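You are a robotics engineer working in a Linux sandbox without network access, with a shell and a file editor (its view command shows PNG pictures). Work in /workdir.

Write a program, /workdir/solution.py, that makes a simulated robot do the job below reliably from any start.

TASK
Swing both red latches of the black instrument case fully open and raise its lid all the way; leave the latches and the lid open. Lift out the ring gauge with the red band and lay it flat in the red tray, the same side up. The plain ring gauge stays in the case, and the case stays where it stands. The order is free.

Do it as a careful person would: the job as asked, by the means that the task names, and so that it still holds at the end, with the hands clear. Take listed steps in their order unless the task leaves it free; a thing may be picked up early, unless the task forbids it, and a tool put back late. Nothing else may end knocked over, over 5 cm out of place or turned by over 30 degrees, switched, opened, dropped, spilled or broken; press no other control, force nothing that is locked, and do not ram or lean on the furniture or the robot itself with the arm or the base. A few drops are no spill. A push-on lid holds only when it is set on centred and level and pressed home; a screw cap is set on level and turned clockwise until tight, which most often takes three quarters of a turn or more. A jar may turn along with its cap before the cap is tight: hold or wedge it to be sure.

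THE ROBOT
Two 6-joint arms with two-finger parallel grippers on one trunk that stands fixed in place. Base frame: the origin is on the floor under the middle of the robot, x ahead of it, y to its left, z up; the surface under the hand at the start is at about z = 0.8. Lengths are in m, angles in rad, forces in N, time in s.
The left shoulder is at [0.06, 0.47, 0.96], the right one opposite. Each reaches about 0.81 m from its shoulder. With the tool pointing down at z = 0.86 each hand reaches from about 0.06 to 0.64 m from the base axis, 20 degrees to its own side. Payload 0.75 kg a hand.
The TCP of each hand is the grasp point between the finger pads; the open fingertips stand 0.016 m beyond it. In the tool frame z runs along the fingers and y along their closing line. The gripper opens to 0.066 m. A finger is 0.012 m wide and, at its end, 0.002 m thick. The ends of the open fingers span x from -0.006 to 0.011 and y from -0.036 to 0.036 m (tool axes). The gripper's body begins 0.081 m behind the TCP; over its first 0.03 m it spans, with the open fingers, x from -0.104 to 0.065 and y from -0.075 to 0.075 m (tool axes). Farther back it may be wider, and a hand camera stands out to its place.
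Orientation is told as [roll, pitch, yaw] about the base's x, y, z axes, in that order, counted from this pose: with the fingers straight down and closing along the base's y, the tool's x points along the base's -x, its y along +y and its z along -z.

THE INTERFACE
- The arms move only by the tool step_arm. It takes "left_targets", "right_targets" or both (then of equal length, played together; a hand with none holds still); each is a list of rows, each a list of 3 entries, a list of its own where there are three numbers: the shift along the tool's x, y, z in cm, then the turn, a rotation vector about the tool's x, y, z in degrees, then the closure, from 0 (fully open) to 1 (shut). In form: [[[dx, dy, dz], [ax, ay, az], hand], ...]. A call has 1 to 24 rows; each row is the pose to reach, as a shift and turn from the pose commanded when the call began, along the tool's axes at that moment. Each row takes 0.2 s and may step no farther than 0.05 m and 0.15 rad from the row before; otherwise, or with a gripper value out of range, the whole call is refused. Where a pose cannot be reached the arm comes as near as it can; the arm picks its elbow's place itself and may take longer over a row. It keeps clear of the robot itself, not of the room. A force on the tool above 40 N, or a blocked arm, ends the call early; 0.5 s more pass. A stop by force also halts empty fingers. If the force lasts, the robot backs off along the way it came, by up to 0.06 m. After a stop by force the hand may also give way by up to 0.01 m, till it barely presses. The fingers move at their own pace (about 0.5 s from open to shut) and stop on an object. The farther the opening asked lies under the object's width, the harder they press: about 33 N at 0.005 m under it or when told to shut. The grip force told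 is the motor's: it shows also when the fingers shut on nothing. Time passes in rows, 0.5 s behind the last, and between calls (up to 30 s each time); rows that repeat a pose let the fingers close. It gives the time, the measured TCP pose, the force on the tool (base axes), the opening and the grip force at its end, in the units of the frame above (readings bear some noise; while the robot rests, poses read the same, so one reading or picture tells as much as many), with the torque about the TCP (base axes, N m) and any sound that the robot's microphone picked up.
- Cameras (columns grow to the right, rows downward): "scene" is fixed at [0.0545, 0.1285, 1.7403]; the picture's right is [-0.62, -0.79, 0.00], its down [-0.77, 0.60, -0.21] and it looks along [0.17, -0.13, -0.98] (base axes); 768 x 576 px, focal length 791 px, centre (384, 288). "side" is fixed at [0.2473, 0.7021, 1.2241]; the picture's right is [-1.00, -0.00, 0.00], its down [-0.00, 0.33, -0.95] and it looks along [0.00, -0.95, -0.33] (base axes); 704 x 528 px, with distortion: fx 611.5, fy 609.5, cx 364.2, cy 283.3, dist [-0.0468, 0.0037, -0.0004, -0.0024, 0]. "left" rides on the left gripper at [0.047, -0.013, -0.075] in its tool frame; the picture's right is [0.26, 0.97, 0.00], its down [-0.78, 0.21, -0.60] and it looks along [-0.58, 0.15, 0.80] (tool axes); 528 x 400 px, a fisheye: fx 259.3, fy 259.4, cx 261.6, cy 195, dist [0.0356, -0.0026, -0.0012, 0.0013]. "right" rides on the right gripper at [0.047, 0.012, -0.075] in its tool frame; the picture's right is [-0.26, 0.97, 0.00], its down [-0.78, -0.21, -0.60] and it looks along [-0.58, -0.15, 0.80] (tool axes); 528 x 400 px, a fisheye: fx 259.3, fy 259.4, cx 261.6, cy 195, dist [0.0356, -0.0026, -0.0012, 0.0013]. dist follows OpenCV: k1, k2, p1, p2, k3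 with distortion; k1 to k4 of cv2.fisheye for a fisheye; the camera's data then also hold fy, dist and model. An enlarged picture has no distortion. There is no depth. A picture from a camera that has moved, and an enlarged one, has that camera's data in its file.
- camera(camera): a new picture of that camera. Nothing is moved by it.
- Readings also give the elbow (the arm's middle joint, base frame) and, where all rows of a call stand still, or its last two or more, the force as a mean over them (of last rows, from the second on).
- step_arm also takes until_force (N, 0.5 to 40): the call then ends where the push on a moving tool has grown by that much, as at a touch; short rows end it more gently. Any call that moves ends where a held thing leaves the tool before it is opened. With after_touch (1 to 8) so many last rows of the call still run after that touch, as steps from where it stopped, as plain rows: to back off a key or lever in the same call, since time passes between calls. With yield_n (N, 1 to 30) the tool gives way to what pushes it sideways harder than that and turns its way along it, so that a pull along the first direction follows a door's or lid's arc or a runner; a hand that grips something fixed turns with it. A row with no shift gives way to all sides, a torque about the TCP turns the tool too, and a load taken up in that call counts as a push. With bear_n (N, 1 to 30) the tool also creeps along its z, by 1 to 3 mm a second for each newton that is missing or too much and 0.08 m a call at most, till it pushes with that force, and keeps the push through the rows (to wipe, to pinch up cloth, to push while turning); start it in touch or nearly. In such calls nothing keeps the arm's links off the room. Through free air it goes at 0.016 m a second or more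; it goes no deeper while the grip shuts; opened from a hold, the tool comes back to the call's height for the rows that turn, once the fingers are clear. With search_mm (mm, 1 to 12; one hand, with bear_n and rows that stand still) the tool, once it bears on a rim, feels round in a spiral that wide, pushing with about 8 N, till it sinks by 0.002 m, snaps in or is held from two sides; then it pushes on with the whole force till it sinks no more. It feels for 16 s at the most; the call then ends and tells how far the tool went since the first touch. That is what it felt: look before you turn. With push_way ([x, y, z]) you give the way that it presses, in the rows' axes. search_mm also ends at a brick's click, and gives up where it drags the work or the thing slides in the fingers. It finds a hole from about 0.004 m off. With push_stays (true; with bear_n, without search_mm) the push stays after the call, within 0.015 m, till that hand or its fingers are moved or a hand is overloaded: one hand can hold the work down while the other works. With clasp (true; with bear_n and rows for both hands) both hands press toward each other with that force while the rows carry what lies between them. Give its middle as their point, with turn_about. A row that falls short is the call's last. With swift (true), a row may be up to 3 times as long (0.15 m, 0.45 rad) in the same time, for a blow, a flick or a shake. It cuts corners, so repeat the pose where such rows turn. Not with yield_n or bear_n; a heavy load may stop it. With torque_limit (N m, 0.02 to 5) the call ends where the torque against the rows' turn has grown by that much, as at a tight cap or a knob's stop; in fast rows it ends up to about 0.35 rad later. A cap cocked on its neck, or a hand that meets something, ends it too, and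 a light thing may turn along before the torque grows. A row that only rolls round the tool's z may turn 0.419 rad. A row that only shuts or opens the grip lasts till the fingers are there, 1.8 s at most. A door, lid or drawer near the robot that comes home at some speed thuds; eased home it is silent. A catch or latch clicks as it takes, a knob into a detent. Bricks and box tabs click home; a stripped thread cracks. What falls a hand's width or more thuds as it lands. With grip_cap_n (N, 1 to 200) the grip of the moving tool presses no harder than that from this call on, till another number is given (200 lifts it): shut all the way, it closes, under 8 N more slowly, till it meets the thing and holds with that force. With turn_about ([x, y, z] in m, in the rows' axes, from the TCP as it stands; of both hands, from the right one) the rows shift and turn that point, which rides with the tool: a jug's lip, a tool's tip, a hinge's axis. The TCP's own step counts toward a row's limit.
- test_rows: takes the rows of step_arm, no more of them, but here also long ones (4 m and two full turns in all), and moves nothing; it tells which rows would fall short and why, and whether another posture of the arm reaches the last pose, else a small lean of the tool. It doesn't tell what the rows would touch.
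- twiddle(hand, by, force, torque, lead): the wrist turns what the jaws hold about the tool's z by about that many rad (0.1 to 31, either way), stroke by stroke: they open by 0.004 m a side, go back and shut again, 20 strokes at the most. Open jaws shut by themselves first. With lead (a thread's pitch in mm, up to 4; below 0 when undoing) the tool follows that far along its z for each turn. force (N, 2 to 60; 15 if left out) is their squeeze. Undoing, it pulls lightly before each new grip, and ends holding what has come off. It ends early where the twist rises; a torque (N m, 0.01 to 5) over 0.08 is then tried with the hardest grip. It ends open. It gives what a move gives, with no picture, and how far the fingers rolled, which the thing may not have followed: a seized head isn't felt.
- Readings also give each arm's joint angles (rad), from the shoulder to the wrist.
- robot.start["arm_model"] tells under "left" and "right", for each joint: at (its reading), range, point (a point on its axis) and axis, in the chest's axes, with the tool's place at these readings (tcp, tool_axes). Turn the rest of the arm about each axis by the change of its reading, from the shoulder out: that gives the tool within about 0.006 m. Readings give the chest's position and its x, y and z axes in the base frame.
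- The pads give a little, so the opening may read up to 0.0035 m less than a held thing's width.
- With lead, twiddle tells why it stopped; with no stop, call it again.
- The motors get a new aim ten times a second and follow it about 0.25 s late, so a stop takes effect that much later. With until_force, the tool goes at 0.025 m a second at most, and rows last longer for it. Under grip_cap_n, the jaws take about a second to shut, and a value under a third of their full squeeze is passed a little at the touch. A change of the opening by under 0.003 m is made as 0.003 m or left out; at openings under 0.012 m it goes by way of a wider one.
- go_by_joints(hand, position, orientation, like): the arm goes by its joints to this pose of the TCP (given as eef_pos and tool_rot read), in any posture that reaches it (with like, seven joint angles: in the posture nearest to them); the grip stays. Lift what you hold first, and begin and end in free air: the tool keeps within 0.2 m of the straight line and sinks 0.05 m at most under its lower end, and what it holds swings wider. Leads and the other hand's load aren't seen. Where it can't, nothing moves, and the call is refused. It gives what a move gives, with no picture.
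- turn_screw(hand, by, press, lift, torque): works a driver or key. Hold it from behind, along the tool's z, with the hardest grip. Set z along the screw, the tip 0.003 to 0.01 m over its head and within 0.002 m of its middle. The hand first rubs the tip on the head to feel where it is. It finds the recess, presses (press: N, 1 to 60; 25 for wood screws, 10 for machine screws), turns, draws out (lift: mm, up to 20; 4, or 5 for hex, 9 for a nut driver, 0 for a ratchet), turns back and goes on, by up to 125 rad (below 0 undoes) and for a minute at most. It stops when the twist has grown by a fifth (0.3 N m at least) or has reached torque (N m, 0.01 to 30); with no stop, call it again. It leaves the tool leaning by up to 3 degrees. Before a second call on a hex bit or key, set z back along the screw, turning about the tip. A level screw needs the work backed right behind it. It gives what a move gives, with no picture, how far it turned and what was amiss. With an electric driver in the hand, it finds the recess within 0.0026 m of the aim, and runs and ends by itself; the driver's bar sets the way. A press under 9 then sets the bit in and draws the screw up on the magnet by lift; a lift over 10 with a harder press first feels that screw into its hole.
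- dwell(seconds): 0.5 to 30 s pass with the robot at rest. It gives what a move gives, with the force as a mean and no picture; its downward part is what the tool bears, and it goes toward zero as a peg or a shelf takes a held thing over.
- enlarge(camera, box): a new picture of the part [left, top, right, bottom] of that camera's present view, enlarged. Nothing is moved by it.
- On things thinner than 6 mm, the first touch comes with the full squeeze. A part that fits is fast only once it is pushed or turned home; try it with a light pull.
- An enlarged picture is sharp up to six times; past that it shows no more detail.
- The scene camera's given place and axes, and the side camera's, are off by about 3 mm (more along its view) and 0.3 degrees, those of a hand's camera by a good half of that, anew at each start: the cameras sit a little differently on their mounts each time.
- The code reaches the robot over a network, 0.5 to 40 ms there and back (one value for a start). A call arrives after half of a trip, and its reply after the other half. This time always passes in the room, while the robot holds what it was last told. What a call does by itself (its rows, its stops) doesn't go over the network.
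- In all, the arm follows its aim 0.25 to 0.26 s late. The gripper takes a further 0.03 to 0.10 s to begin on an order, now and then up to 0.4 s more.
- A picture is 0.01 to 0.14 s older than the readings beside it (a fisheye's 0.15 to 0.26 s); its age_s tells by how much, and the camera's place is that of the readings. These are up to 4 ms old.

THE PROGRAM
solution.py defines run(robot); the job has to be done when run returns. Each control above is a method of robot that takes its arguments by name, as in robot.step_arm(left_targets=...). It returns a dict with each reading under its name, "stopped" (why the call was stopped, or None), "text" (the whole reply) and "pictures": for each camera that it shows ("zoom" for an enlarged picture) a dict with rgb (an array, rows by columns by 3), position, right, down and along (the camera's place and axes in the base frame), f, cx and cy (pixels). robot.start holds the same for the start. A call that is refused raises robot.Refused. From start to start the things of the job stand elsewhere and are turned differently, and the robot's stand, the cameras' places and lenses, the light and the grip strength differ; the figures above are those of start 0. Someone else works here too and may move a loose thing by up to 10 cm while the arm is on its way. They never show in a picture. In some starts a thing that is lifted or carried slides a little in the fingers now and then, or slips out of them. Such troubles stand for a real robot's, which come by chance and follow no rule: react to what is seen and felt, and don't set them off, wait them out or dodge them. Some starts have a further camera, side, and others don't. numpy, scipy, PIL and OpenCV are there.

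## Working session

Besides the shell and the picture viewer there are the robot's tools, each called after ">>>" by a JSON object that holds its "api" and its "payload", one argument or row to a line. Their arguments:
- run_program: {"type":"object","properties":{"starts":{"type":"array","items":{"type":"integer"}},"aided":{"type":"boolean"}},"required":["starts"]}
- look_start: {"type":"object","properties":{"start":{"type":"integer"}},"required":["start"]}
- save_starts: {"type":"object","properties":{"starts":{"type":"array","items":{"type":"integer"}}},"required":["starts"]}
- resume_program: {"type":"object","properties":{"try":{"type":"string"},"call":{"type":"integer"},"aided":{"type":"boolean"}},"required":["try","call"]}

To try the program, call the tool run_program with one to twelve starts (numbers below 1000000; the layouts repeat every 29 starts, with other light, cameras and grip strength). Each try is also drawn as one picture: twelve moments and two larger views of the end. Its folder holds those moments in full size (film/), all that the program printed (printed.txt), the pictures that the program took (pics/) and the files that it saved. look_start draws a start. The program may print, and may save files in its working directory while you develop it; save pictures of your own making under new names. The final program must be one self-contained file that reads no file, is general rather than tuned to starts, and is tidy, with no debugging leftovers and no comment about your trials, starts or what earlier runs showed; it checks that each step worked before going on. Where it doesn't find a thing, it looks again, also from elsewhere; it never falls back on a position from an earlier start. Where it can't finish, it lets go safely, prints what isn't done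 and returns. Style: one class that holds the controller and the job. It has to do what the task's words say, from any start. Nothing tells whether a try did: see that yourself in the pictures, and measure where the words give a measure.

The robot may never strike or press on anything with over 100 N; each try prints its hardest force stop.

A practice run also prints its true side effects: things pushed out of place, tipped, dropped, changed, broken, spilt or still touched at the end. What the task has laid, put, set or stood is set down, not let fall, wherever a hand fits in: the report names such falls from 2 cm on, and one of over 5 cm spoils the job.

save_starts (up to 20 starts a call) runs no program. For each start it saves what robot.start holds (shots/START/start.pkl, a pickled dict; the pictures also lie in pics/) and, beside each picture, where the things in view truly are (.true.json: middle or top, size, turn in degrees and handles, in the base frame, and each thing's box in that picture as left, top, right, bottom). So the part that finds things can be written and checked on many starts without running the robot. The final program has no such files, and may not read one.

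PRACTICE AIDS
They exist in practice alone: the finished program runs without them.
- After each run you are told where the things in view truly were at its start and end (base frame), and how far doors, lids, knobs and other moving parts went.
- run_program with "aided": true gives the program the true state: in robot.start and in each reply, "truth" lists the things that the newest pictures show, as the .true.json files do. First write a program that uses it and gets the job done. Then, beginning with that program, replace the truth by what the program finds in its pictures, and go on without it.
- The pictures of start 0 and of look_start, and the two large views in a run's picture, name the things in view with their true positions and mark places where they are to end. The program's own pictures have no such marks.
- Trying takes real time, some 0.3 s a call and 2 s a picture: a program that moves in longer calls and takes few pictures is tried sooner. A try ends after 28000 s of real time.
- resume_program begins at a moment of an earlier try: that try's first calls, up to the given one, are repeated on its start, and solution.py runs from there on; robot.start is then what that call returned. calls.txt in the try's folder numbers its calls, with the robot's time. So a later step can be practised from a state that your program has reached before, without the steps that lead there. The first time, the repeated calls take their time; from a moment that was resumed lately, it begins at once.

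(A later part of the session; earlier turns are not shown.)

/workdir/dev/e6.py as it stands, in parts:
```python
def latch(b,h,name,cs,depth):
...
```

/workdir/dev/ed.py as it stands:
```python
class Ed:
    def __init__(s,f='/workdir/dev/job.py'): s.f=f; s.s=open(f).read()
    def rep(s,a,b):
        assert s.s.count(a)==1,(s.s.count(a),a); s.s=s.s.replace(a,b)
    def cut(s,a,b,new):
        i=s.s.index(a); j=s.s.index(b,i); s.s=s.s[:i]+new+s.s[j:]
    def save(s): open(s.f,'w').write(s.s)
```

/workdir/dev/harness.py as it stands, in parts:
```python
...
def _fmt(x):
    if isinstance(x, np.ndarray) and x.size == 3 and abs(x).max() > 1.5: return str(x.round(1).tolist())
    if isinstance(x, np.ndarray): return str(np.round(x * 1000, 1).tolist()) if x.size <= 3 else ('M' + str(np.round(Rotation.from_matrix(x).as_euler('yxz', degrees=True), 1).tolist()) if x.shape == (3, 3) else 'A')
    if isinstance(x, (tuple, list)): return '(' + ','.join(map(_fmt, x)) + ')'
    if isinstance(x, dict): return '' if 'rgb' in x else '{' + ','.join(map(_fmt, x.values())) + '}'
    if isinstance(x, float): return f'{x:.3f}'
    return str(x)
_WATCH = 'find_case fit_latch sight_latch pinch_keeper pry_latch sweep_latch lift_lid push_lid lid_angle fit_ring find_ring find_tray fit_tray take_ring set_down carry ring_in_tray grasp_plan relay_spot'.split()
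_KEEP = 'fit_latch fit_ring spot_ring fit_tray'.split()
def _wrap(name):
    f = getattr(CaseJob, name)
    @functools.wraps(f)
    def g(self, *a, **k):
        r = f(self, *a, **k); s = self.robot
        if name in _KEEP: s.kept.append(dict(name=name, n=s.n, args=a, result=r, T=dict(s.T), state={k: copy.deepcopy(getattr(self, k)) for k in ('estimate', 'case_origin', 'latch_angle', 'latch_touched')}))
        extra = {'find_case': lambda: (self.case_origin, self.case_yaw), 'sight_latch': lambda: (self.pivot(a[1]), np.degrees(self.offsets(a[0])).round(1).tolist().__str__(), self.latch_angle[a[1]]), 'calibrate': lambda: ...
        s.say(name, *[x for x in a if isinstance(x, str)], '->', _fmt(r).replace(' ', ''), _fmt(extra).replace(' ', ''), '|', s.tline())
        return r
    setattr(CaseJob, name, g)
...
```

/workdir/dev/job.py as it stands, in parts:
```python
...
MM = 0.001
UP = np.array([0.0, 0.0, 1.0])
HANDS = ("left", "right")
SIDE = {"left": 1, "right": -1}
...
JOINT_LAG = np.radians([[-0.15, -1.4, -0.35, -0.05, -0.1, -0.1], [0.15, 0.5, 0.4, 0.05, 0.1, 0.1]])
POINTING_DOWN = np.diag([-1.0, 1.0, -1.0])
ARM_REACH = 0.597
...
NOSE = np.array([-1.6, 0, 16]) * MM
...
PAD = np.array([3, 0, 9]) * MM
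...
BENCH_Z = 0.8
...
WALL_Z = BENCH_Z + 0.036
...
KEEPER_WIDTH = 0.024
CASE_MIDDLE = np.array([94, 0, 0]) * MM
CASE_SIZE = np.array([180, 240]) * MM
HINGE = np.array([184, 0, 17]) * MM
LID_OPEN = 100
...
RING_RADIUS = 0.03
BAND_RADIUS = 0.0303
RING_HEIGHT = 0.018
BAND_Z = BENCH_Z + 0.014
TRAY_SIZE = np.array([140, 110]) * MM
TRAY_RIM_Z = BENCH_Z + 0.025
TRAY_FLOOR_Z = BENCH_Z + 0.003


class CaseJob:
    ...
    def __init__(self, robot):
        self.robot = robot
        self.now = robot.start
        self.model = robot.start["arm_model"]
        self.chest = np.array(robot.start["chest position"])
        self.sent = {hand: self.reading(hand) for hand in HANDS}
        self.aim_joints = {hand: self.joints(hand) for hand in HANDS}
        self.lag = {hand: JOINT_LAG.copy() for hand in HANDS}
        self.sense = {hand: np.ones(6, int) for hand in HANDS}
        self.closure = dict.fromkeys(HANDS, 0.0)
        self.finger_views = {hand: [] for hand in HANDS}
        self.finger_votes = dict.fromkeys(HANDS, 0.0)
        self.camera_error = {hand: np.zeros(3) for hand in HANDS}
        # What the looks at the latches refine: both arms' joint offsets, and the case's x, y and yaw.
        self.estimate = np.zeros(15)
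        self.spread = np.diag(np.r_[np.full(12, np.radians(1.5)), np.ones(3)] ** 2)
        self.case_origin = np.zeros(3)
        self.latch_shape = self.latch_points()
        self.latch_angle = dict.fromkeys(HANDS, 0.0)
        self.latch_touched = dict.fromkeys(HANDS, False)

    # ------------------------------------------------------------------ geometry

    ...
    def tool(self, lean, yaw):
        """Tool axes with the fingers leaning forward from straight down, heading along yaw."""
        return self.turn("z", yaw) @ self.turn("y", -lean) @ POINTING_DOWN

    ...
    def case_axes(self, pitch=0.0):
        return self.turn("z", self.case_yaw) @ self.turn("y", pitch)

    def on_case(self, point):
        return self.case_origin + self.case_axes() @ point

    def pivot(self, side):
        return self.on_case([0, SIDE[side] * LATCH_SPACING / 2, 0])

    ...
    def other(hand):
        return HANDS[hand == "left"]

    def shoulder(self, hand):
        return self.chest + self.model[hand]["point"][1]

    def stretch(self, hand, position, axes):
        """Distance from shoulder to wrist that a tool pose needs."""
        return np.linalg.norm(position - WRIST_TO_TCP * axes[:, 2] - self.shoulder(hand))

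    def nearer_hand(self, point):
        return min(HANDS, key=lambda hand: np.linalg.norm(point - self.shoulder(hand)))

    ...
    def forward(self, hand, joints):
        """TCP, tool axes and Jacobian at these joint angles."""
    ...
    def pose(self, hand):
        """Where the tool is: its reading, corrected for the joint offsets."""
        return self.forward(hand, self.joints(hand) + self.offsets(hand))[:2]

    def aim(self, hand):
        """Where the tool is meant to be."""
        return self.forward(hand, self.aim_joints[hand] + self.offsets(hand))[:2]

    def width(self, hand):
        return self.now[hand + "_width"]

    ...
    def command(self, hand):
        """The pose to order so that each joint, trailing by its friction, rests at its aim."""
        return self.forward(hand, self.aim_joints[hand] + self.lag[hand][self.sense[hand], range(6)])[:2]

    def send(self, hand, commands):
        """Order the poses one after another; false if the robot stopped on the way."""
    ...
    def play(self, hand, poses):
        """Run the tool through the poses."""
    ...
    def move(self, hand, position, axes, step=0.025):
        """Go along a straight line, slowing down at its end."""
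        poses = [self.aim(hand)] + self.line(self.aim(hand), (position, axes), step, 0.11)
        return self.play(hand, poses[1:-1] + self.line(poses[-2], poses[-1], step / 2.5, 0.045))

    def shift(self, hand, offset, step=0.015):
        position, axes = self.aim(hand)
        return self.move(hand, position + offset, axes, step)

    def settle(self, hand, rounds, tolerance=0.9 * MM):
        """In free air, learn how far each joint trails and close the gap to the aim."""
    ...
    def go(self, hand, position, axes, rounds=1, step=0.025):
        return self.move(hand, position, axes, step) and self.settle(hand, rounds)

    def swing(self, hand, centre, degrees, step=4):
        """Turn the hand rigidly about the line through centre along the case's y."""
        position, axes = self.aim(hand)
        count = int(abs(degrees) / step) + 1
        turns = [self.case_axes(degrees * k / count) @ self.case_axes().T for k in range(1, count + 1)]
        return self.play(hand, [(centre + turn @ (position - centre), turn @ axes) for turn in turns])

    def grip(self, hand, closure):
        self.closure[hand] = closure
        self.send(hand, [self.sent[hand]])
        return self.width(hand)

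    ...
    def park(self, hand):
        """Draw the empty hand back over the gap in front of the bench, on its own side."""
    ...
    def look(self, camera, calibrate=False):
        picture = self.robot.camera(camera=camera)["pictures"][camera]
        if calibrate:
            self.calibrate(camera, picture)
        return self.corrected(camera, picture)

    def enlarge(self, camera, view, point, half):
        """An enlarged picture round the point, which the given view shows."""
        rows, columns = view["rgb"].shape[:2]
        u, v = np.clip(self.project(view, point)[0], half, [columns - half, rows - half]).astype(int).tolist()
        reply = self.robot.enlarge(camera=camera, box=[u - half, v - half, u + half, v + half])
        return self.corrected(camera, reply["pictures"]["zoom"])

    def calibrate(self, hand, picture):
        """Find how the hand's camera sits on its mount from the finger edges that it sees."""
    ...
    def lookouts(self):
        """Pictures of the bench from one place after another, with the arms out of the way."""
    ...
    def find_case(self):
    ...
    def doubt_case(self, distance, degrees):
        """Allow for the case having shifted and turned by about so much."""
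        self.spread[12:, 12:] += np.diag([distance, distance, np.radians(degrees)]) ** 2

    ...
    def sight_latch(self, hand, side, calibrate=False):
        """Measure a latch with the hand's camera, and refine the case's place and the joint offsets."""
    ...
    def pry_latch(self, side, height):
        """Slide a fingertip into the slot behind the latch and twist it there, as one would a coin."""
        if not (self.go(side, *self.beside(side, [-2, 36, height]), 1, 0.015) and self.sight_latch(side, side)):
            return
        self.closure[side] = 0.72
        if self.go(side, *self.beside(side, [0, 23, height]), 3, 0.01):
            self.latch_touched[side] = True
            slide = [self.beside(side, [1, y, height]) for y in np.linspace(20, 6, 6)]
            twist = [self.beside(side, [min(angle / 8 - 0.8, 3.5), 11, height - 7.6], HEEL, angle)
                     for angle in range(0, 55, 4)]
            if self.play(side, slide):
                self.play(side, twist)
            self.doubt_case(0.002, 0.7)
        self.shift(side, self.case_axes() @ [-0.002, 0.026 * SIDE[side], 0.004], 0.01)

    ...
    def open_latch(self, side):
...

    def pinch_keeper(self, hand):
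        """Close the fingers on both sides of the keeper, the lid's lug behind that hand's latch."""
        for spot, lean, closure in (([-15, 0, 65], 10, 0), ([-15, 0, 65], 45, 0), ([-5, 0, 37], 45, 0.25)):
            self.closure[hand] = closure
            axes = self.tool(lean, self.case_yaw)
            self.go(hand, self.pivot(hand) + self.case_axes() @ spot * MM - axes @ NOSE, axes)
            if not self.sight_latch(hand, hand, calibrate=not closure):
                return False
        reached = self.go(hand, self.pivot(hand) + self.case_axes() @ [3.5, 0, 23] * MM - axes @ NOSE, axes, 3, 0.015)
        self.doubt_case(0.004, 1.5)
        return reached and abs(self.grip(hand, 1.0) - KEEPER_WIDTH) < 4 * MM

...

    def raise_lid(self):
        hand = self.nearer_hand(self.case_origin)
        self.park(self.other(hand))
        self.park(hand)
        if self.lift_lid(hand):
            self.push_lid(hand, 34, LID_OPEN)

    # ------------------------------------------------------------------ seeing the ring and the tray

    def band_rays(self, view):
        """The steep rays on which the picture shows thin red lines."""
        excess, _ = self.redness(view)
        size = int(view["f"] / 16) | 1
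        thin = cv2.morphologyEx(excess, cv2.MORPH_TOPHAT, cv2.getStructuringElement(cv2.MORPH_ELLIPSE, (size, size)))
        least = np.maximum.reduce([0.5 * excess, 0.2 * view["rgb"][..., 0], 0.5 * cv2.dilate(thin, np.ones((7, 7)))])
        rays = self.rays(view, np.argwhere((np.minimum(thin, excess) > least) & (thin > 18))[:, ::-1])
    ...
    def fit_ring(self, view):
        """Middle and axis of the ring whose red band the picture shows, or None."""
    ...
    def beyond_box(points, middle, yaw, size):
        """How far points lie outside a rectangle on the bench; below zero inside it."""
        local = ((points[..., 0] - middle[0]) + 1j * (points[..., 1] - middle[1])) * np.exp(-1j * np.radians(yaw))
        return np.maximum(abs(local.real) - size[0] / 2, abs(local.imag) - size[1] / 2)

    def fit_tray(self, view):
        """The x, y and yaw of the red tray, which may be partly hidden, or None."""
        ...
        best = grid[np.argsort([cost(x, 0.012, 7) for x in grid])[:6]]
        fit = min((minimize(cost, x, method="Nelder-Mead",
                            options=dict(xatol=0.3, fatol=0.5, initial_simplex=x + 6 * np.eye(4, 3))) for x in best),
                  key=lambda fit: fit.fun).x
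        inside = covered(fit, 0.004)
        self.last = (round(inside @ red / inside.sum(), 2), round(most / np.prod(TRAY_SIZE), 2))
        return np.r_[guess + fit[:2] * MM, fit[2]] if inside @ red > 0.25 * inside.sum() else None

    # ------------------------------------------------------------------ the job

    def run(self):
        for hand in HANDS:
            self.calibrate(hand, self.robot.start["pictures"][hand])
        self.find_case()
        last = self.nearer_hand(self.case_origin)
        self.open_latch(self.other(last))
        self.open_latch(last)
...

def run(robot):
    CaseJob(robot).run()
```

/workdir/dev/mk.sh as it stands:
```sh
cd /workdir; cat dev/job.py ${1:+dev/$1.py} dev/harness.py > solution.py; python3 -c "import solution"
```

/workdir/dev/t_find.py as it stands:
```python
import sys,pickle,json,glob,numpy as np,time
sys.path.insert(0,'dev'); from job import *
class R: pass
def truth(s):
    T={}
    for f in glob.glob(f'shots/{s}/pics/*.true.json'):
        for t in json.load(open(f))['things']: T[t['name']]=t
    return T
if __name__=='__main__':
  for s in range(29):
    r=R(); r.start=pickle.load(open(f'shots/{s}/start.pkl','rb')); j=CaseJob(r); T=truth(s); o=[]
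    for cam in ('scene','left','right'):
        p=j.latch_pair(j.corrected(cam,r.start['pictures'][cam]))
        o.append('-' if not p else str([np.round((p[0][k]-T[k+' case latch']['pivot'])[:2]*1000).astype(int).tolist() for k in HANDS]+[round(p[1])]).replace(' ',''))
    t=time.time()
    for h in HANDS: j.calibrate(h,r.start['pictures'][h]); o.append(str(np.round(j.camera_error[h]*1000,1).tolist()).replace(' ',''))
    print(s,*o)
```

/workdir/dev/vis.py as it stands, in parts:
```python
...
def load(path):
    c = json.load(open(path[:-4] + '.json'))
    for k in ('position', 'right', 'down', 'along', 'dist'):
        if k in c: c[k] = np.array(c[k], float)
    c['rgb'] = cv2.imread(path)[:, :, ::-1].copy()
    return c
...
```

```bash
cd /workdir && sed -n 325,505p dev/job.py
```

```text
            view["position"] = position + axes @ (read_axes.T @ (view["position"] - read) - self.camera_error[camera])
            view.update({key: axes @ read_axes.T @ view[key] for key in ("right", "down", "along")})
        return view

    def look(self, camera, calibrate=False):
        picture = self.robot.camera(camera=camera)["pictures"][camera]
        if calibrate:
            self.calibrate(camera, picture)
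        return self.corrected(camera, picture)

    def enlarge(self, camera, view, point, half):
        """An enlarged picture round the point, which the given view shows."""
        rows, columns = view["rgb"].shape[:2]
        u, v = np.clip(self.project(view, point)[0], half, [columns - half, rows - half]).astype(int).tolist()
        reply = self.robot.enlarge(camera=camera, box=[u - half, v - half, u + half, v + half])
        return self.corrected(camera, reply["pictures"]["zoom"])

    def calibrate(self, hand, picture):
        """Find how the hand's camera sits on its mount from the finger edges that it sees."""
        position, axes = self.reading(hand)
        points, along, sides = [], [], []
        for side, (start, end) in itertools.product((-1, 1), FINGER_EDGES):
            for share in np.linspace(0.12, 0.9, 14 if abs(end[2] - start[2]) > 0.01 else 8):
                point = start + share * (end - start) + [0, self.width(hand) / 2, 0]
                points.append(position + axes @ (point * [1, side, 1]))
                along.append(axes @ ((end - start) * [1, side, 1]))
                sides.append([side])
        points = np.array(points)
        way = self.project(picture, points + 0.03 * np.array(along)) - self.project(picture, points)
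        normal = way[:, ::-1] * [-1, 1] * sides / np.linalg.norm(way, axis=1, keepdims=True)
        grey = cv2.GaussianBlur(picture["rgb"].mean(2, dtype=np.float32), (0, 0), 0.8)
        slopes = np.gradient(grey)[::-1]

        def score(errors):
            moved = points + (np.atleast_2d(errors) * MM @ axes.T)[:, None]
            where = self.project(picture, moved.reshape(-1, 3)).T[::-1]
            edge = sum(map_coordinates(slope, where, order=1).reshape(-1, len(points)) * part
                       for slope, part in zip(slopes, normal.T))
            return (np.sign(edge) * np.log1p(np.abs(edge) / 3.6)).mean(1)

        grid = np.array(list(itertools.product(range(-7, 8), repeat=3)), float)
        self.finger_views[hand].append(score)
        self.finger_votes[hand] = self.finger_votes[hand] + score(grid)
        best = grid[np.argmax(self.finger_votes[hand])]
        fit = minimize(lambda error: -sum(view(error)[0] for view in self.finger_views[hand]), best,
                       method="Nelder-Mead",
                       options=dict(xatol=0.03, fatol=1e-3, initial_simplex=best + 0.6 * np.eye(4, 3)))
        self.camera_error[hand] = fit.x * MM

    def lookouts(self):
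        """Pictures of the bench from one place after another, with the arms out of the way."""
        for hand in HANDS:
            self.park(hand)
        yield self.look("scene")
        for y, hand in itertools.product((0.2, 0.0), HANDS):
            self.move(hand, np.array([0.22, y * SIDE[hand], 1.03]), self.tool(0, 0))
            view = self.look(hand)
            self.park(hand)
            yield view

    @staticmethod
    def redness(view):
        image = cv2.GaussianBlur(view["rgb"].astype(np.float32), (0, 0), 0.7)
        excess = image[..., 0] - image[..., 1:].max(2)
        return excess, (excess > 35) & (excess > 0.3 * image[..., 0])

    def red_patches(self, view, least, glare=0):
        """Outlines of the red patches with at least so many pixels; glare is bridged over that width."""
        excess, mask = self.redness(view)
        pale = np.zeros_like(mask)
        if glare:
            disc = cv2.getStructuringElement(cv2.MORPH_ELLIPSE, (glare, glare))
            near = cv2.dilate(mask.astype(np.uint8), disc)
            pale = (view["rgb"][..., 0] > 225) & ((cv2.erode(near, disc) > 0) | (near > 0) & (excess > 15))
        count, labels, stats, _ = cv2.connectedComponentsWithStats((mask | pale).astype(np.uint8))
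        outlines = []
        for label in np.flatnonzero(stats[1:, 4] >= least) + 1:
            x, y, wide, high, _ = stats[label]
            corner = np.maximum([x - 4, y - 4], 0)
            window = np.s_[corner[1]:y + high + 4, corner[0]:x + wide + 4]
            patch = labels[window] == label
            values = np.maximum(excess[window] / np.percentile(excess[window][patch], 70), pale[window] & patch)
            fine = cv2.resize(values * cv2.dilate(patch.astype(np.uint8), np.ones((5, 5))), None, fx=4, fy=4) > 0.52
            contours, _ = cv2.findContours(fine.astype(np.uint8), cv2.RETR_EXTERNAL, cv2.CHAIN_APPROX_SIMPLE)
            areas = np.array([cv2.contourArea(contour) for contour in contours])
            outline = np.vstack(list(itertools.compress(contours, areas >= 0.12 * areas.max())))
            outlines.append((outline[:, 0] + 0.5) / 4 - 0.5 + corner)
        return outlines

    def silhouette(self, view, outline):
        """A function telling by how many pixels a body's points stand out beyond the outline, all round."""
        rays = self.rays(view, outline)
        middle = rays.mean(0) / np.linalg.norm(rays.mean(0))
        across = np.cross(view["down"], middle)
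        across /= np.linalg.norm(across)
        frame = np.stack([across, np.cross(middle, across), middle], 1)
        angles = np.linspace(0, 2 * np.pi, 48, endpoint=False)
        ways = np.stack([np.cos(angles), np.sin(angles)])

        def extent(directions):
            local = directions @ frame
            return (local[:, :2] / local[:, 2:] @ ways).max(0) * view["f"]

        seen = extent(rays)
        return lambda points: extent(points - view["position"]) - seen

    # ------------------------------------------------------------------ the case

    @staticmethod
    def latch_points():
        """Points that span a shut latch (plate, hook and pin), from its pivot."""
        ball = np.array([way for way in itertools.product((-1, 0, 1), repeat=3) if any(way)], float)
        ball /= np.linalg.norm(ball, axis=1, keepdims=True)
        plate = np.array(list(itertools.product((-5.9, -5.3), (-11.9, 11.9), (-1.3, 32.4))))
        hook = list(itertools.product((-5.9, 4), (-13.9, 13.9), (27.3, 34.3)))
        pin = [(3.3 * np.cos(angle), y, 3.3 * np.sin(angle))
               for angle in np.arange(12) * np.pi / 6 for y in (-13.5, 13.5)]
        return np.vstack([(plate[:, None] + 2.1 * ball).reshape(-1, 3), hook, pin]) * MM

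    def latch_middle(self, side):
        """The middle of a latch as it now stands, from its pivot."""
        return self.case_axes(-self.latch_angle[side]) @ np.array([-3, 0, 18]) * MM

    def latch_pair(self, view):
        """The case's x, y and yaw from two latch-sized red patches that stand as its latches do."""
        spots = []
        for outline in self.red_patches(view, 25):
            spot = {}
            for side in HANDS:
                middle = self.latch_middle(side)
                flat = self.on_level(view, outline, PIVOT_Z + middle[2])
                spot[side] = (flat.min(0) + flat.max(0)) / 2 - middle
            if 0.018 < np.ptp(flat, axis=0).max() < 0.08:
                spots.append(spot)
        best, least = None, 16
        for left, right in itertools.permutations(spots, 2):
            span = left["left"] - right["right"]
            yaw = np.arctan2(-span[0], span[1])
            cost = ((np.linalg.norm(span) - LATCH_SPACING) / 0.005) ** 2 + (yaw / 0.19) ** 2
            if cost < least:
                best, least = np.r_[(left["left"] + right["right"])[:2] / 2, yaw], cost
        return best

    def find_case(self):
        for view in self.lookouts():
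            found = self.latch_pair(view)
            if found is not None:
                self.estimate[12:] = found
                self.spread[12:], self.spread[:, 12:] = 0, 0
                self.doubt_case(*((0.03, 4) if view.get("model") == "fisheye" else (0.008, 0.8)))
                self.case_origin = np.r_[found[:2], PIVOT_Z]
                return
        raise RuntimeError("the case was not found")

    def doubt_case(self, distance, degrees):
        """Allow for the case having shifted and turned by about so much."""
        self.spread[12:, 12:] += np.diag([distance, distance, np.radians(degrees)]) ** 2

    def fit_latch(self, view, side):
        """Pivot, and roll, opening angle and yaw in the case's axes, of the latch in a close view."""
        patches = self.red_patches(view, 3000, glare=61)
        if not patches:
            return None
        near, frame = self.pivot(side), self.case_axes()
        expected = self.project(view, near + self.latch_middle(side))
        misfit = self.silhouette(view, min(patches, key=lambda patch: np.linalg.norm(patch.mean(0) - expected)))

        def residuals(x):
            axes = frame @ self.turn("yxz", [-x[4], x[3], x[5]])
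            return np.r_[misfit(self.latch_shape @ axes.T + near + x[:3] * MM) / 0.4, x[:3] / 20, x[[3, 5]] / 3]

        limits = [-60, -60, -60, -20, -12, -30], [60, 60, 60, 20, 95, 30]
        fit = min((least_squares(residuals, [0, 0, 0, 0, angle, 0], loss="soft_l1", bounds=limits)
                   for angle in ((0, 40, 80) if self.latch_touched[side] else (0,))), key=lambda fit: fit.cost)
        fit = least_squares(residuals, fit.x, loss="cauchy", f_scale=2, bounds=limits)
        if 0.4 * np.percentile(abs(fit.fun[:48]), 70) > 1.5 or np.linalg.norm(fit.x[:3]) > 40:
            return None
        return near + fit.x[:3] * MM, fit.x[3:]

    def sight_latch(self, hand, side, calibrate=False):
        """Measure a latch with the hand's camera, and refine the case's place and the joint offsets."""
```

```bash
cd /workdir && cat dev/t_ring.py; ls runs; ls dev; cat shots/0/pics/*scene.true.json | head -150
```

```text
import pickle,sys,glob,json,numpy as np,cv2,time
sys.path.insert(0,'dev')
from job import *
from t_find import truth
class R: pass
r=R(); r.start=pickle.load(open('shots/0/start.pkl','rb'))
j=CaseJob(r)
f=lambda a:np.round(a*1000,1).tolist()
for run in ('012_start19','020_start0','020_start25'):
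    for i,v in enumerate(pickle.load(open(f'runs/{run}/views.pkl','rb'))):
        j.case_origin=v['origin']; j.estimate[14]=np.radians(v['yaw']); j.last=None
        t=time.time(); g=j.fit_ring(v['view']); l=j.last; t1=time.time()-t; j.last=None; tr=j.fit_tray(v['view']); T=v['T']
        print(run,i,None if g is None else f(g[0]-T['red-banded ring gauge']['centre']),l,'| tray',None if tr is None else (f(tr[:2]-T['scrap tray']['centre'][:2]),round((tr[2]-T['scrap tray']['yaw']+90)%180-90)),j.last,f'{t1:.2f} {time.time()-t-t1:.2f}')
for s in range(29):
    st=pickle.load(open(f'shots/{s}/start.pkl','rb')); r.start=st; j=CaseJob(r); T=truth(s); o=[]
    j.case_origin=(np.array(T['left case latch']['pivot'])+T['right case latch']['pivot'])/2
    for cam in ('scene','right','left'):
        v=j.corrected(cam,st['pictures'][cam]); j.last=None; tr=j.fit_tray(v)
        o.append('-' if tr is None else f"{np.round((tr[:2]-T['scrap tray']['centre'][:2])*1000).astype(int).tolist()}{round((tr[2]-T['scrap tray']['yaw']+90)%180-90)}/{j.last[0]}/{j.last[1]}".replace(' ',''))
        if j.fit_ring(v) is not None: o.append('FALSE RING')
    print(s,*o,end=' | ' if s%2==0 else '\n')
003_start0
004_start1
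005_start1
006_start1
007_start1
008_start1
009_start1
010_start0
010_start11
010_start19
011_start11
012_start0
012_start11
012_start19
013_start0
014_start0
015_start0
016_start0
017_start0
018_start0
019_start0
020_start0
020_start11
020_start25
020_start8
base.py
e10.py
e11.py
e6.py
e7.py
e8.py
e9.py
ed.py
fake.py
fitfinger.py
fitjoint.py
fitmodel.py
fric.py
harness.py
job.py
mk.sh
nose.py
old
pr.sh
sheet.py
sm.sh
t_find.py
t_latch.py
t_path.py
t_post.py
t_ring.py
torq.py
vis.py
x.py
{"time_s": 0.0, "things": [{"name": "left case latch", "centre": [0.291, 0.204, 0.836], "handles": [[0.289, 0.204, 0.85]], "moves": "turns", "axis": [0.0, -1.0, 0.0], "pivot": [0.296, 0.204, 0.819], "now": 0.0, "shut_open": [0.0, 80.0], "box": [192, 323, 224, 349]}, {"name": "right case latch", "centre": [0.291, 0.02, 0.836], "handles": [[0.289, 0.02, 0.85]], "moves": "turns", "axis": [0.0, -1.0, 0.0], "pivot": [0.296, 0.02, 0.819], "now": 0.0, "shut_open": [0.0, 80.0], "box": [322, 226, 347, 256]}, {"name": "instrument case lid", "centre": [0.39, 0.112, 0.85], "handles": [[0.3, 0.112, 0.85]], "moves": "turns", "axis": [0.0, 1.0, 0.0], "pivot": [0.48, 0.112, 0.836], "now": -0.0, "shut_open": [0.0, 100.0], "box": [110, 108, 347, 342]}, {"name": "scrap tray", "centre": [0.379, -0.199, 0.812], "size": [0.14, 0.11, 0.025], "yaw": -120.0, "tilt": 0, "foot_top_z": [0.8, 0.825], "box": [373, 42, 494, 141]}, {"name": "thread ring gauge", "centre": [0.39, 0.162, 0.814], "size": [0.06, 0.06, 0.018], "yaw": -88.0, "tilt": 0, "foot_top_z": [0.805, 0.823]}, {"name": "instrument case", "centre": [0.383, 0.112, 0.818], "size": [0.24, 0.193, 0.036], "yaw": -90.0, "tilt": 0, "foot_top_z": [0.8, 0.836], "box": [186, 223, 346, 345]}, {"name": "projector lamp switch", "centre": [0.485, -0.2, 0.86], "handles":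 [[0.481, -0.2, 0.86]], "moves": "turns", "axis": [1.0, 0.0, 0.0], "pivot": [0.5, -0.2, 0.86], "now": -0.0, "shut_open": [0.0, 70.0]}, {"name": "notching machine clamp lever", "centre": [0.64, 0.285, 1.023], "handles": [[0.64, 0.305, 1.077]], "moves": "turns", "axis": [0.0, -1.0, 0.0], "pivot": [0.64, 0.305, 0.985], "now": 0.0, "shut_open": [0.0, 70.0]}, {"name": "plain impact blank", "centre": [0.35, 0.405, 0.809], "size": [0.055, 0.01, 0.01], "yaw": -86.0, "tilt": 0, "foot_top_z": [0.804, 0.814], "box": [35, 403, 55, 423]}, {"name": "plain impact blank", "centre": [0.39, 0.405, 0.809], "size": [0.055, 0.01, 0.01], "yaw": -87.0, "tilt": 0, "foot_top_z": [0.804, 0.814]}, {"name": "plain impact blank", "centre": [0.43, 0.405, 0.809], "size": [0.055, 0.01, 0.01], "yaw": -88.0, "tilt": 0, "foot_top_z": [0.804, 0.814]}, {"name": "projector focus dial", "centre": [0.485, -0.28, 0.86], "handles": [[0.481, -0.28, 0.86]], "moves": "turns", "axis": [1.0, 0.0, 0.0], "pivot": [0.5, -0.28, 0.86], "now": -0.0, "shut_open": [0.0, 200.0]}, {"name": "notching ram", "centre": [0.693, 0.23, 1.163], "moves": "slides", "axis": [0.0, 0.0, -1.0], "now": 0.0, "shut_open": [0.0, 0.12]}, {"name": "steel specimen tray", "centre": [0.39, 0.45, 0.808], "size": [0.2, 0.14, 0.016], "yaw": -90.0, "tilt": 0, "foot_top_z": [0.8, 0.816], "box": [29, 376, 98, 452]}, {"name": "notched impact bar", "centre": [0.35, 0.495, 0.809], "size": [0.055, 0.01, 0.01], "yaw": -89.0, "tilt": 0, "foot_top_z": [0.804, 0.814]}, {"name": "notched impact bar", "centre": [0.39, 0.495, 0.809], "size": [0.055, 0.01, 0.01], "yaw": -92.0, "tilt": 0, "foot_top_z": [0.804, 0.814]}]}
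```

```bash
cd /workdir && ls runs/020_start0 runs/020_start0/pics | head -80; python3 - <<'E'
import pickle,cv2,numpy as np
ims=[]
for run in ('020_start0','020_start25'):
    for v in pickle.load(open(f'runs/{run}/views.pkl','rb')):
        ims.append(cv2.resize(v['view']['rgb'],(480,400)))
rows=[np.hstack(ims[i:i+3]) for i in range(0,12,3)]
cv2.imwrite('/tmp/v.png',np.vstack(rows)[...,::-1])
E
```

```text
runs/020_start0:
calls.txt
dev.txt
film
film.png
log.pkl
pics
printed.txt
solution.py
views.pkl

runs/020_start0/pics:
000_left.json
000_left.png
000_right.json
000_right.png
000_scene.json
000_scene.png
000_side.json
000_side.png
004_scene.json
004_scene.png
006_right.json
006_right.png
010_right.json
010_right.png
011_zoom.json
011_zoom.png
014_right.json
014_right.png
015_zoom.json
015_zoom.png
026_right.json
026_right.png
027_zoom.json
027_zoom.png
036_right.json
036_right.png
037_zoom.json
037_zoom.png
044_left.json
044_left.png
047_left.json
047_left.png
048_zoom.json
048_zoom.png
052_left.json
052_left.png
053_zoom.json
053_zoom.png
064_left.json
064_left.png
065_zoom.json
065_zoom.png
074_left.json
074_left.png
075_zoom.json
075_zoom.png
083_left.json
083_left.png
084_zoom.json
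084_zoom.png
087_left.json
087_left.png
088_zoom.json
088_zoom.png
092_left.json
092_left.png
093_zoom.json
093_zoom.png
114_left.json
114_left.png
118_scene.json
118_scene.png
121_left.json
121_left.png
122_zoom.json
122_zoom.png
126_left.json
126_left.png
```

View /tmp/v.png

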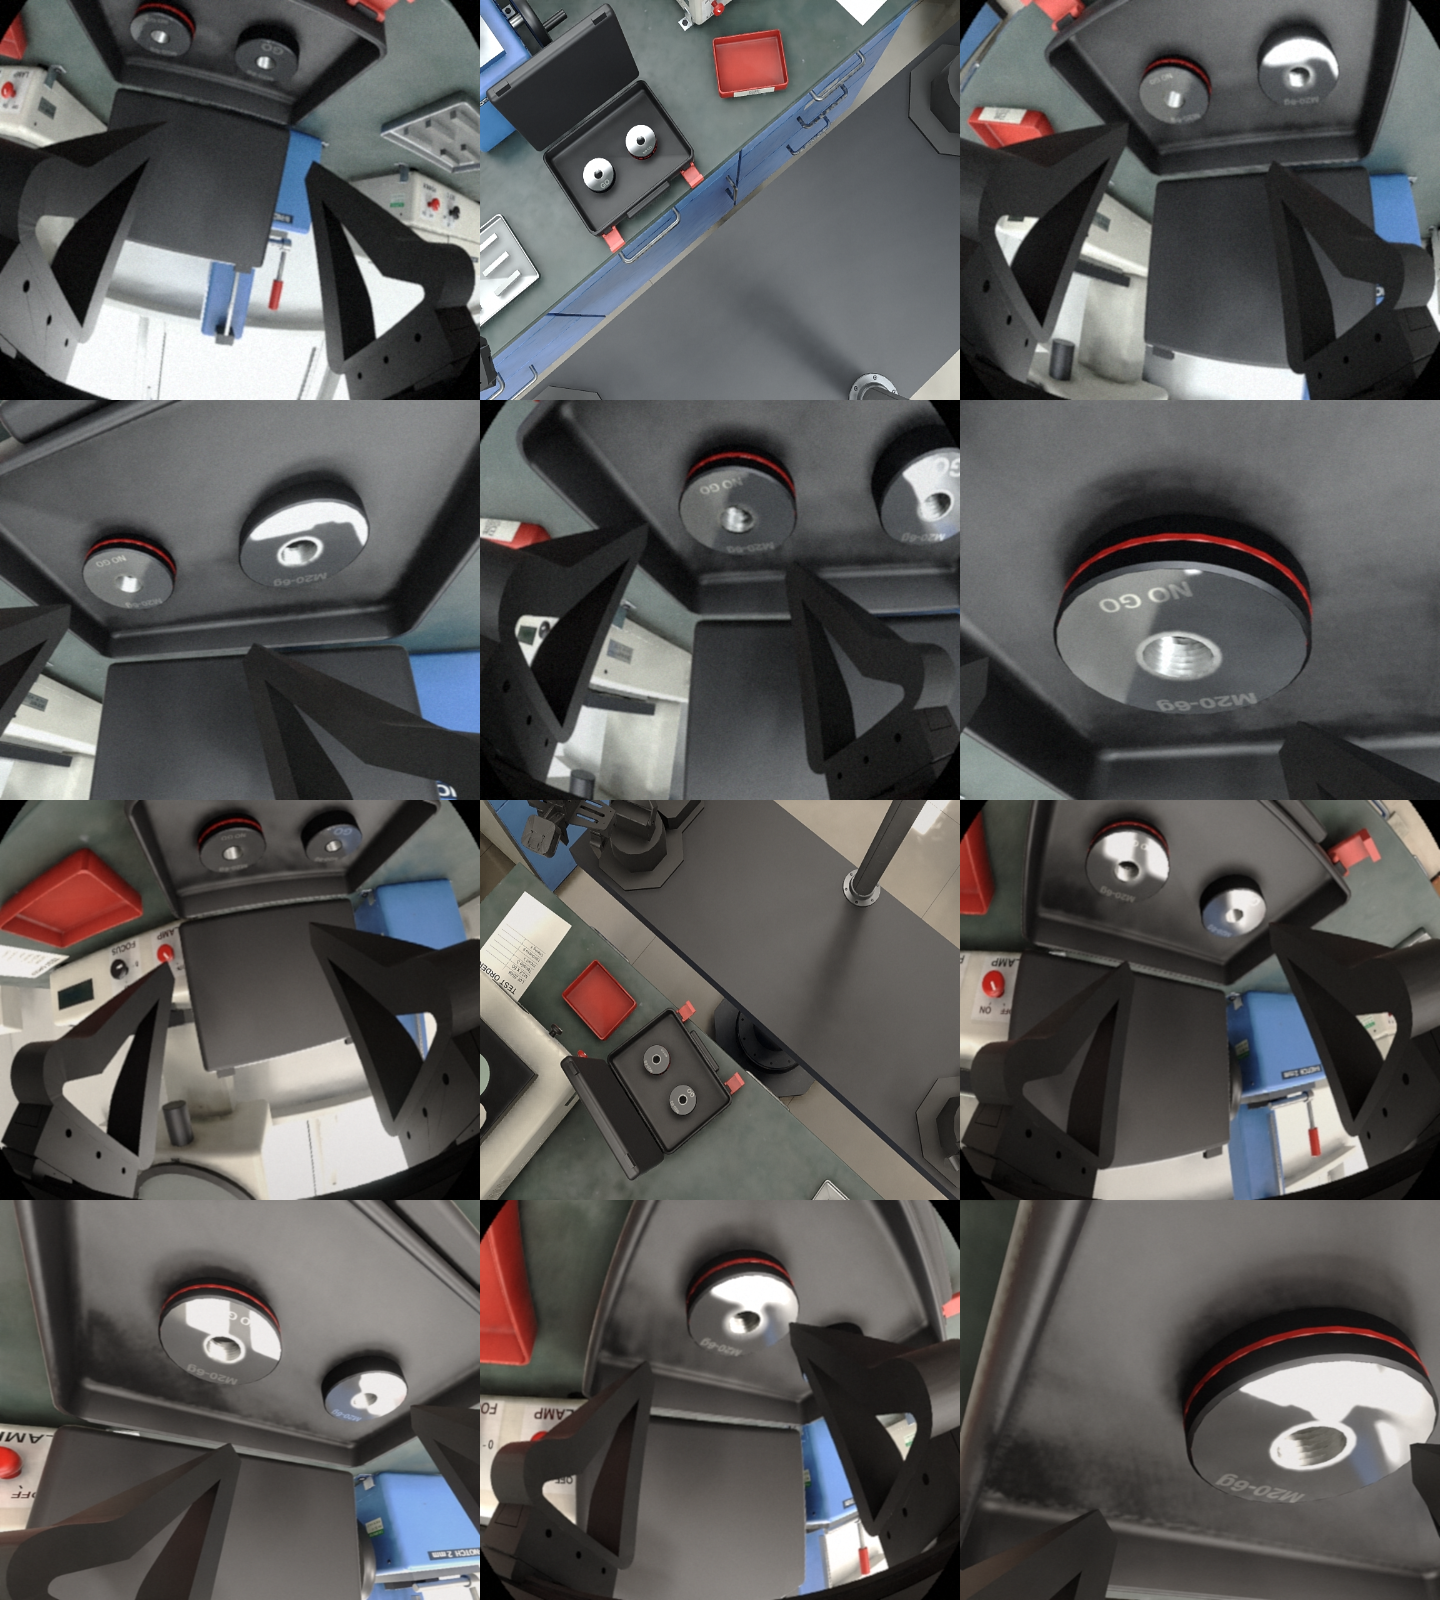

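```bash
cd /workdir && cp dev/job.py dev/old/job_v3.py && python3 - <<'E'
import sys; sys.path.insert(0,'dev')
from ed import Ed
e=Ed()
e.rep('''POINTING_DOWN = np''','''JOINT_STIFFNESS = np.array([43, 265, 227, 11, 37, 10])
POINTING_DOWN = np''')
e.rep('''RING_HEIGHT = 0.018
BAND_Z = BENCH_Z + 0.014
''','''RING_WEIGHT = 3.5
BAND_Z = BENCH_Z + 0.014
CARRY_Z = WALL_Z + 0.021
''')
e.rep('''TRAY_FLOOR_Z = BENCH_Z + 0.003
''','')
e.rep('''        self.closure = dict.fromkeys(HANDS, 0.0)
''','''        self.closure = dict.fromkeys(HANDS, 0.0)
        self.load = dict.fromkeys(HANDS, 0.0)
''')
e.rep('''        self.latch_touched = dict.fromkeys(HANDS, False)
''','''        self.latch_touched = dict.fromkeys(HANDS, False)
        self.tray = np.zeros(3)
''')
e.rep('''        """The pose to order so that each joint, trailing by its friction, rests at its aim."""
        return self.forward(hand, self.aim_joints[hand] + self.lag[hand][self.sense[hand], range(6)])[:2]
''','''        """The pose to order so that each joint, trailing by its friction and its load, rests at its aim."""
        joints = self.aim_joints[hand]
        sag = self.load[hand] * self.forward(hand, joints)[2][2] / JOINT_STIFFNESS
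        return self.forward(hand, joints + sag + self.lag[hand][self.sense[hand], range(6)])[:2]
''')
e.rep("[-0.002, 0.026 * SIDE[side], 0.004]","[-0.002, 0.026 * SIDE[side], 0.009]")
e.cut('    def pinch_keeper(','    # ------------------------------------------------------------------ seeing the ring','''    def before_latch(self, hand, spot, lean):
        """A pose facing the case, with the fingertips at a spot given in mm from that hand's latch pivot."""
        axes = self.tool(lean, self.case_yaw)
        return self.pivot(hand) + self.case_axes() @ spot * MM - axes @ NOSE, axes

    def hover_latch(self, hand, spot, lean, closure=0.0):
        self.closure[hand] = closure
        self.go(hand, *self.before_latch(hand, spot, lean))
        return self.sight_latch(hand, hand, calibrate=not closure)

    def pinch_keeper(self, hand):
        """Close the fingers on both sides of the keeper, the lid's lug behind that hand's latch."""
        if not (self.hover_latch(hand, [-15, 0, 65], 10) and self.hover_latch(hand, [-15, 0, 65], 45)
                and self.hover_latch(hand, [-5, 0, 37], 45, 0.25)):
            return False
        reached = self.go(hand, *self.before_latch(hand, [3.5, 0, 23], 45), 3, 0.015)
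        self.doubt_case(0.004, 1.5)
        return reached and abs(self.grip(hand, 1.0) - KEEPER_WIDTH) < 4 * MM

    def lift_lid(self, hand):
        """Lift the lid part of the way by its keeper; its hinge then holds it."""
        held = (self.pinch_keeper(hand)
                and self.swing(hand, self.on_case(HINGE), 38, 3)
                and self.width(hand) > KEEPER_WIDTH - 4 * MM)
        self.grip(hand, 0.0)
        self.shift(hand, self.case_axes() @ [-0.05, 0, 0.01])
        return held

    def lid_angle(self, point):
        """How far the lid is open if its inner face passes through the point."""
        local = self.case_axes().T @ (point - self.on_case(HINGE))
        return np.degrees(np.arctan2(local[2], -local[0]))

    def push_lid(self, hand, start, end):
        """Push the lid on from inside with the shut fingertips, and tell where these got to."""
        hinge = self.on_case(HINGE + [0, SIDE[hand] * 0.055, 0])
        axes = self.tool(72, self.case_yaw)

        def spot(angle, radius=0.16, gap=0.0):
            return hinge + self.case_axes(angle) @ [-radius, 0, -gap] - axes @ NOSE, axes

        self.closure[hand] = 0.97
        if start < 60:
            self.go(hand, *spot(start, 0.215, 0.025))
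            self.move(hand, *spot(start, 0.16, 0.025), 0.015)
        else:
            self.go(hand, *spot(start, 0.16, 0.025))
        self.play(hand, [spot(angle) for angle in (*np.arange(start - 5, end - 7, 3), *np.linspace(end - 6, end, 7))])
        position, axes = self.pose(hand)
        self.shift(hand, self.case_axes() @ [-0.06, 0, 0], 0.025)
        return position + axes @ NOSE

    def raise_lid(self):
        """Open the lid in stages, measuring the case after each: a lid that meets something shifts it."""
        hand = self.nearer_hand(self.case_origin)
        self.park(self.other(hand))
        self.park(hand)
        for _ in range(3):
            if self.lift_lid(hand):
                break
            self.find_case()
        else:
            raise RuntimeError("the lid could not be lifted")
        angle, goal = 34, LID_OPEN - 13
        for _ in range(8):
            tip = self.push_lid(hand, angle, goal)
            shortfall = np.clip(goal - self.lid_angle(tip), 0, 8)
            self.doubt_case(0.015, 5)
            if not self.hover_latch(hand, [-15, 0, 65], 45):
                self.find_case()
                self.hover_latch(hand, [-15, 0, 65], 45)
            angle = self.lid_angle(tip)
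            if angle > LID_OPEN - 1.5:
                return
            goal = min(angle + 6, LID_OPEN + 1) + shortfall
        raise RuntimeError(f"the lid opens no farther than {angle:.0f} degrees")

''')
e.cut('    # ------------------------------------------------------------------ the job','def run(robot):','''    def find_tray(self):
        for view in self.lookouts():
            tray = self.fit_tray(view)
            if tray is not None:
                self.tray = tray
                return
        raise RuntimeError("the red tray was not found")

    def spot_ring(self, hand, place, lean, turn, back, height, half):
        """Look for the ring round a place, from so far before and above it."""
        self.park(self.other(hand))
        self.closure[hand] = 0.0
        self.go(hand, *self.at_ring(hand, place, lean, turn, back, height))
        view = self.look(hand, calibrate=True)
        return self.fit_ring(self.enlarge(hand, view, place, half))

    def find_ring(self, likely):
        """Middle and axis of the red-banded ring: looked for at the likely place, then all along its way."""
        case = self.on_case(CASE_MIDDLE)[:2]
        places = [likely[:2], *np.linspace(case, self.tray[:2], 4)]
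        for turn, place in itertools.product((0, -30, 30), places):
            place = np.r_[place, BAND_Z]
            ring = self.spot_ring(self.nearer_hand(place), place, 25, turn, 0.03, 0.11, 150)
            if ring is not None:
                return ring
        raise RuntimeError("the ring gauge with the red band was not found")

    # ------------------------------------------------------------------ moving the ring

    def at_ring(self, hand, middle, lean, turn=0, back=0.0, height=0.0):
        """The pose that has the pads on a ring, or so far before and above; turn is from the arm's own way."""
        heading = np.degrees(np.arctan2(*(middle - self.shoulder(hand))[1::-1])) + turn
        axes = self.tool(lean, heading)
        return middle + self.turn("z", heading) @ [-back, 0, height + 0.003] - axes @ PAD, axes

    def reaches(self, hand, spot, lean, turn=0):
        return self.stretch(hand, *self.at_ring(hand, np.r_[spot[:2], CARRY_Z], lean, turn)) < ARM_REACH

    def landing(self, hand, lean, start):
        """Where this hand can set down a ring from start: in the tray, else on the free bench nearest to it."""
        if self.reaches(hand, self.tray, lean):
            return self.tray[:2]
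        for spot in np.linspace(self.tray[:2], start[:2], 40):
            if (self.reaches(hand, spot, lean) and self.beyond_box(spot, self.tray, self.tray[2], TRAY_SIZE) > 0.06
                    and self.beyond_box(spot, self.on_case(CASE_MIDDLE), self.case_yaw, CASE_SIZE) > 0.06):
                return spot
        return start[:2]

    def choose_grasp(self, middle, turn):
        """The hand and the least lean that bring the ring nearest to the tray."""
        grasps = [(hand, lean) for lean in (30, 35, 40) for hand in HANDS if self.reaches(hand, middle, lean, turn)]
        if not grasps:
            raise RuntimeError("the ring gauge is out of reach")
        return min(grasps, key=lambda grasp: np.linalg.norm(self.landing(*grasp, middle) - self.tray[:2]))

    def holds_ring(self, hand):
        return abs(self.width(hand) - 2 * RING_RADIUS + 2 * MM) < 4 * MM

    def take_ring(self, hand, middle, lean, turn):
        """Measure the ring from close by, slide the open fingers along its sides and close them."""
        for _ in range(3):
            ring = self.spot_ring(hand, middle, lean, turn, 0.022, 0.04, 110)
            if ring is None:
                return None
            middle, moved = ring[0], np.linalg.norm(ring[0] - middle)
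            if moved < 0.012:
                break
        else:
            return None
        if (self.go(hand, *self.at_ring(hand, middle, lean, turn, 0.022, 0.012), 3, 0.012)
                and self.move(hand, *self.at_ring(hand, middle, lean, turn), 0.006)
                and np.linalg.norm(self.aim(hand)[0] - self.pose(hand)[0]) < 0.007):
            self.grip(hand, 1.0)
            if self.holds_ring(hand):
                return middle
        return None

    def carry(self, hand, spot, z, lean, back=0.0):
        """Bring the held ring's middle to the spot, keeping it level; false if it was lost on the way."""
        return self.move(hand, *self.at_ring(hand, np.r_[spot, z], lean, 0, back), 0.014) and self.holds_ring(hand)

    def deliver_ring(self, hand, start, lean):
        """Lift the held ring just over the walls, follow the tray if that has moved, and set the ring down."""
        self.load[hand] = RING_WEIGHT
        goal = self.landing(hand, lean, start)
        halfway = np.minimum((start[:2] + goal) / 2, [start[0], np.inf])
        if not (self.shift(hand, UP * (CARRY_Z - BAND_Z), 0.01) and self.settle(hand, 1, 0.004)
                and self.carry(hand, halfway, CARRY_Z, lean)):
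            return
        for _ in range(4):
            if not self.carry(hand, goal, CARRY_Z, lean, 0.025):
                return
            tray = self.fit_tray(self.look(hand))
            if tray is not None:
                self.tray = tray
            before, goal = goal, self.landing(hand, lean, start)
            if np.linalg.norm(goal - before) < 0.015:
                break
        if self.carry(hand, goal, CARRY_Z, lean):
            self.carry(hand, goal, BENCH_Z + 0.009, lean)

    def let_go(self, hand):
        """Open the fingers and raise them clear; tells where they were."""
        self.load[hand] = 0.0
        self.send(hand, [self.command(hand)])
        position, axes = self.pose(hand)
        self.grip(hand, 0.0)
        self.shift(hand, UP * 0.05)
        return position + axes @ PAD

    def lies_in_tray(self, middle, axis):
        return (self.beyond_box(middle, self.tray, self.tray[2], TRAY_SIZE) < 0.005 - RING_RADIUS
                and axis[2] > np.cos(np.radians(12)) and middle[2] < TRAY_RIM_Z)

    def move_ring(self):
        self.find_tray()
        place = self.on_case(CASE_MIDDLE)
        turns = itertools.cycle((0, -20, 20))
        for _ in range(8):
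            middle, axis = self.find_ring(place)
            self.find_tray()
            if self.lies_in_tray(middle, axis):
                return
            turn = 0
            hand, lean = self.choose_grasp(middle, turn)
            start = self.take_ring(hand, middle, lean, turn)
            if start is not None:
                self.deliver_ring(hand, start, lean)
            place = self.let_go(hand)
        raise RuntimeError("the ring gauge does not lie in the tray")

    # ------------------------------------------------------------------ the job

    def run(self):
        for hand in HANDS:
            self.calibrate(hand, self.robot.start["pictures"][hand])
        self.find_case()
        last = self.nearer_hand(self.case_origin)
        self.open_latch(self.other(last))
        self.open_latch(last)
        self.raise_lid()
        self.move_ring()


''')
e.save()
h=Ed('/workdir/dev/harness.py')
h.cut("_WATCH = ","def _wrap","""_WATCH = 'find_case fit_latch sight_latch pinch_keeper pry_latch sweep_latch lift_lid lid_angle fit_ring find_ring find_tray fit_tray take_ring deliver_ring let_go lies_in_tray choose_grasp'.split()
_KEEP = 'fit_latch fit_ring fit_tray'.split()
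""")
h.rep("'hover_latch': lambda: self.latch_angle[a[1]]}","'fit_ring': lambda: getattr(self, 'last', ''), 'fit_tray': lambda: str(getattr(self, 'last', '')) + str([s.T.get('scrap tray', {}).get(k) for k in ('centre', 'yaw')])}")
h.rep("if isinstance(x, np.ndarray) and x.size == 3 and abs(x).max() > 1.5: return str(x.round(1).tolist())","if isinstance(x, np.ndarray) and x.size == 3 and abs(x).max() > 1.5: return str(x.round(3).tolist())")
h.rep("('estimate', 'case_origin', 'latch_angle', 'latch_touched')","('estimate', 'case_origin', 'latch_angle', 'latch_touched', 'tray', 'load', 'now', 'aim_joints')")
h.save()
E
sh dev/mk.sh; cat runs/020_start25/calls.txt | tail -5; cat runs/020_start25/printed.txt | tail
```

```text
99 138.3 s step_arm
100 138.3 s camera
101 138.4 s enlarge
102 140.5 s step_arm
103 143.6 s step_arm
```

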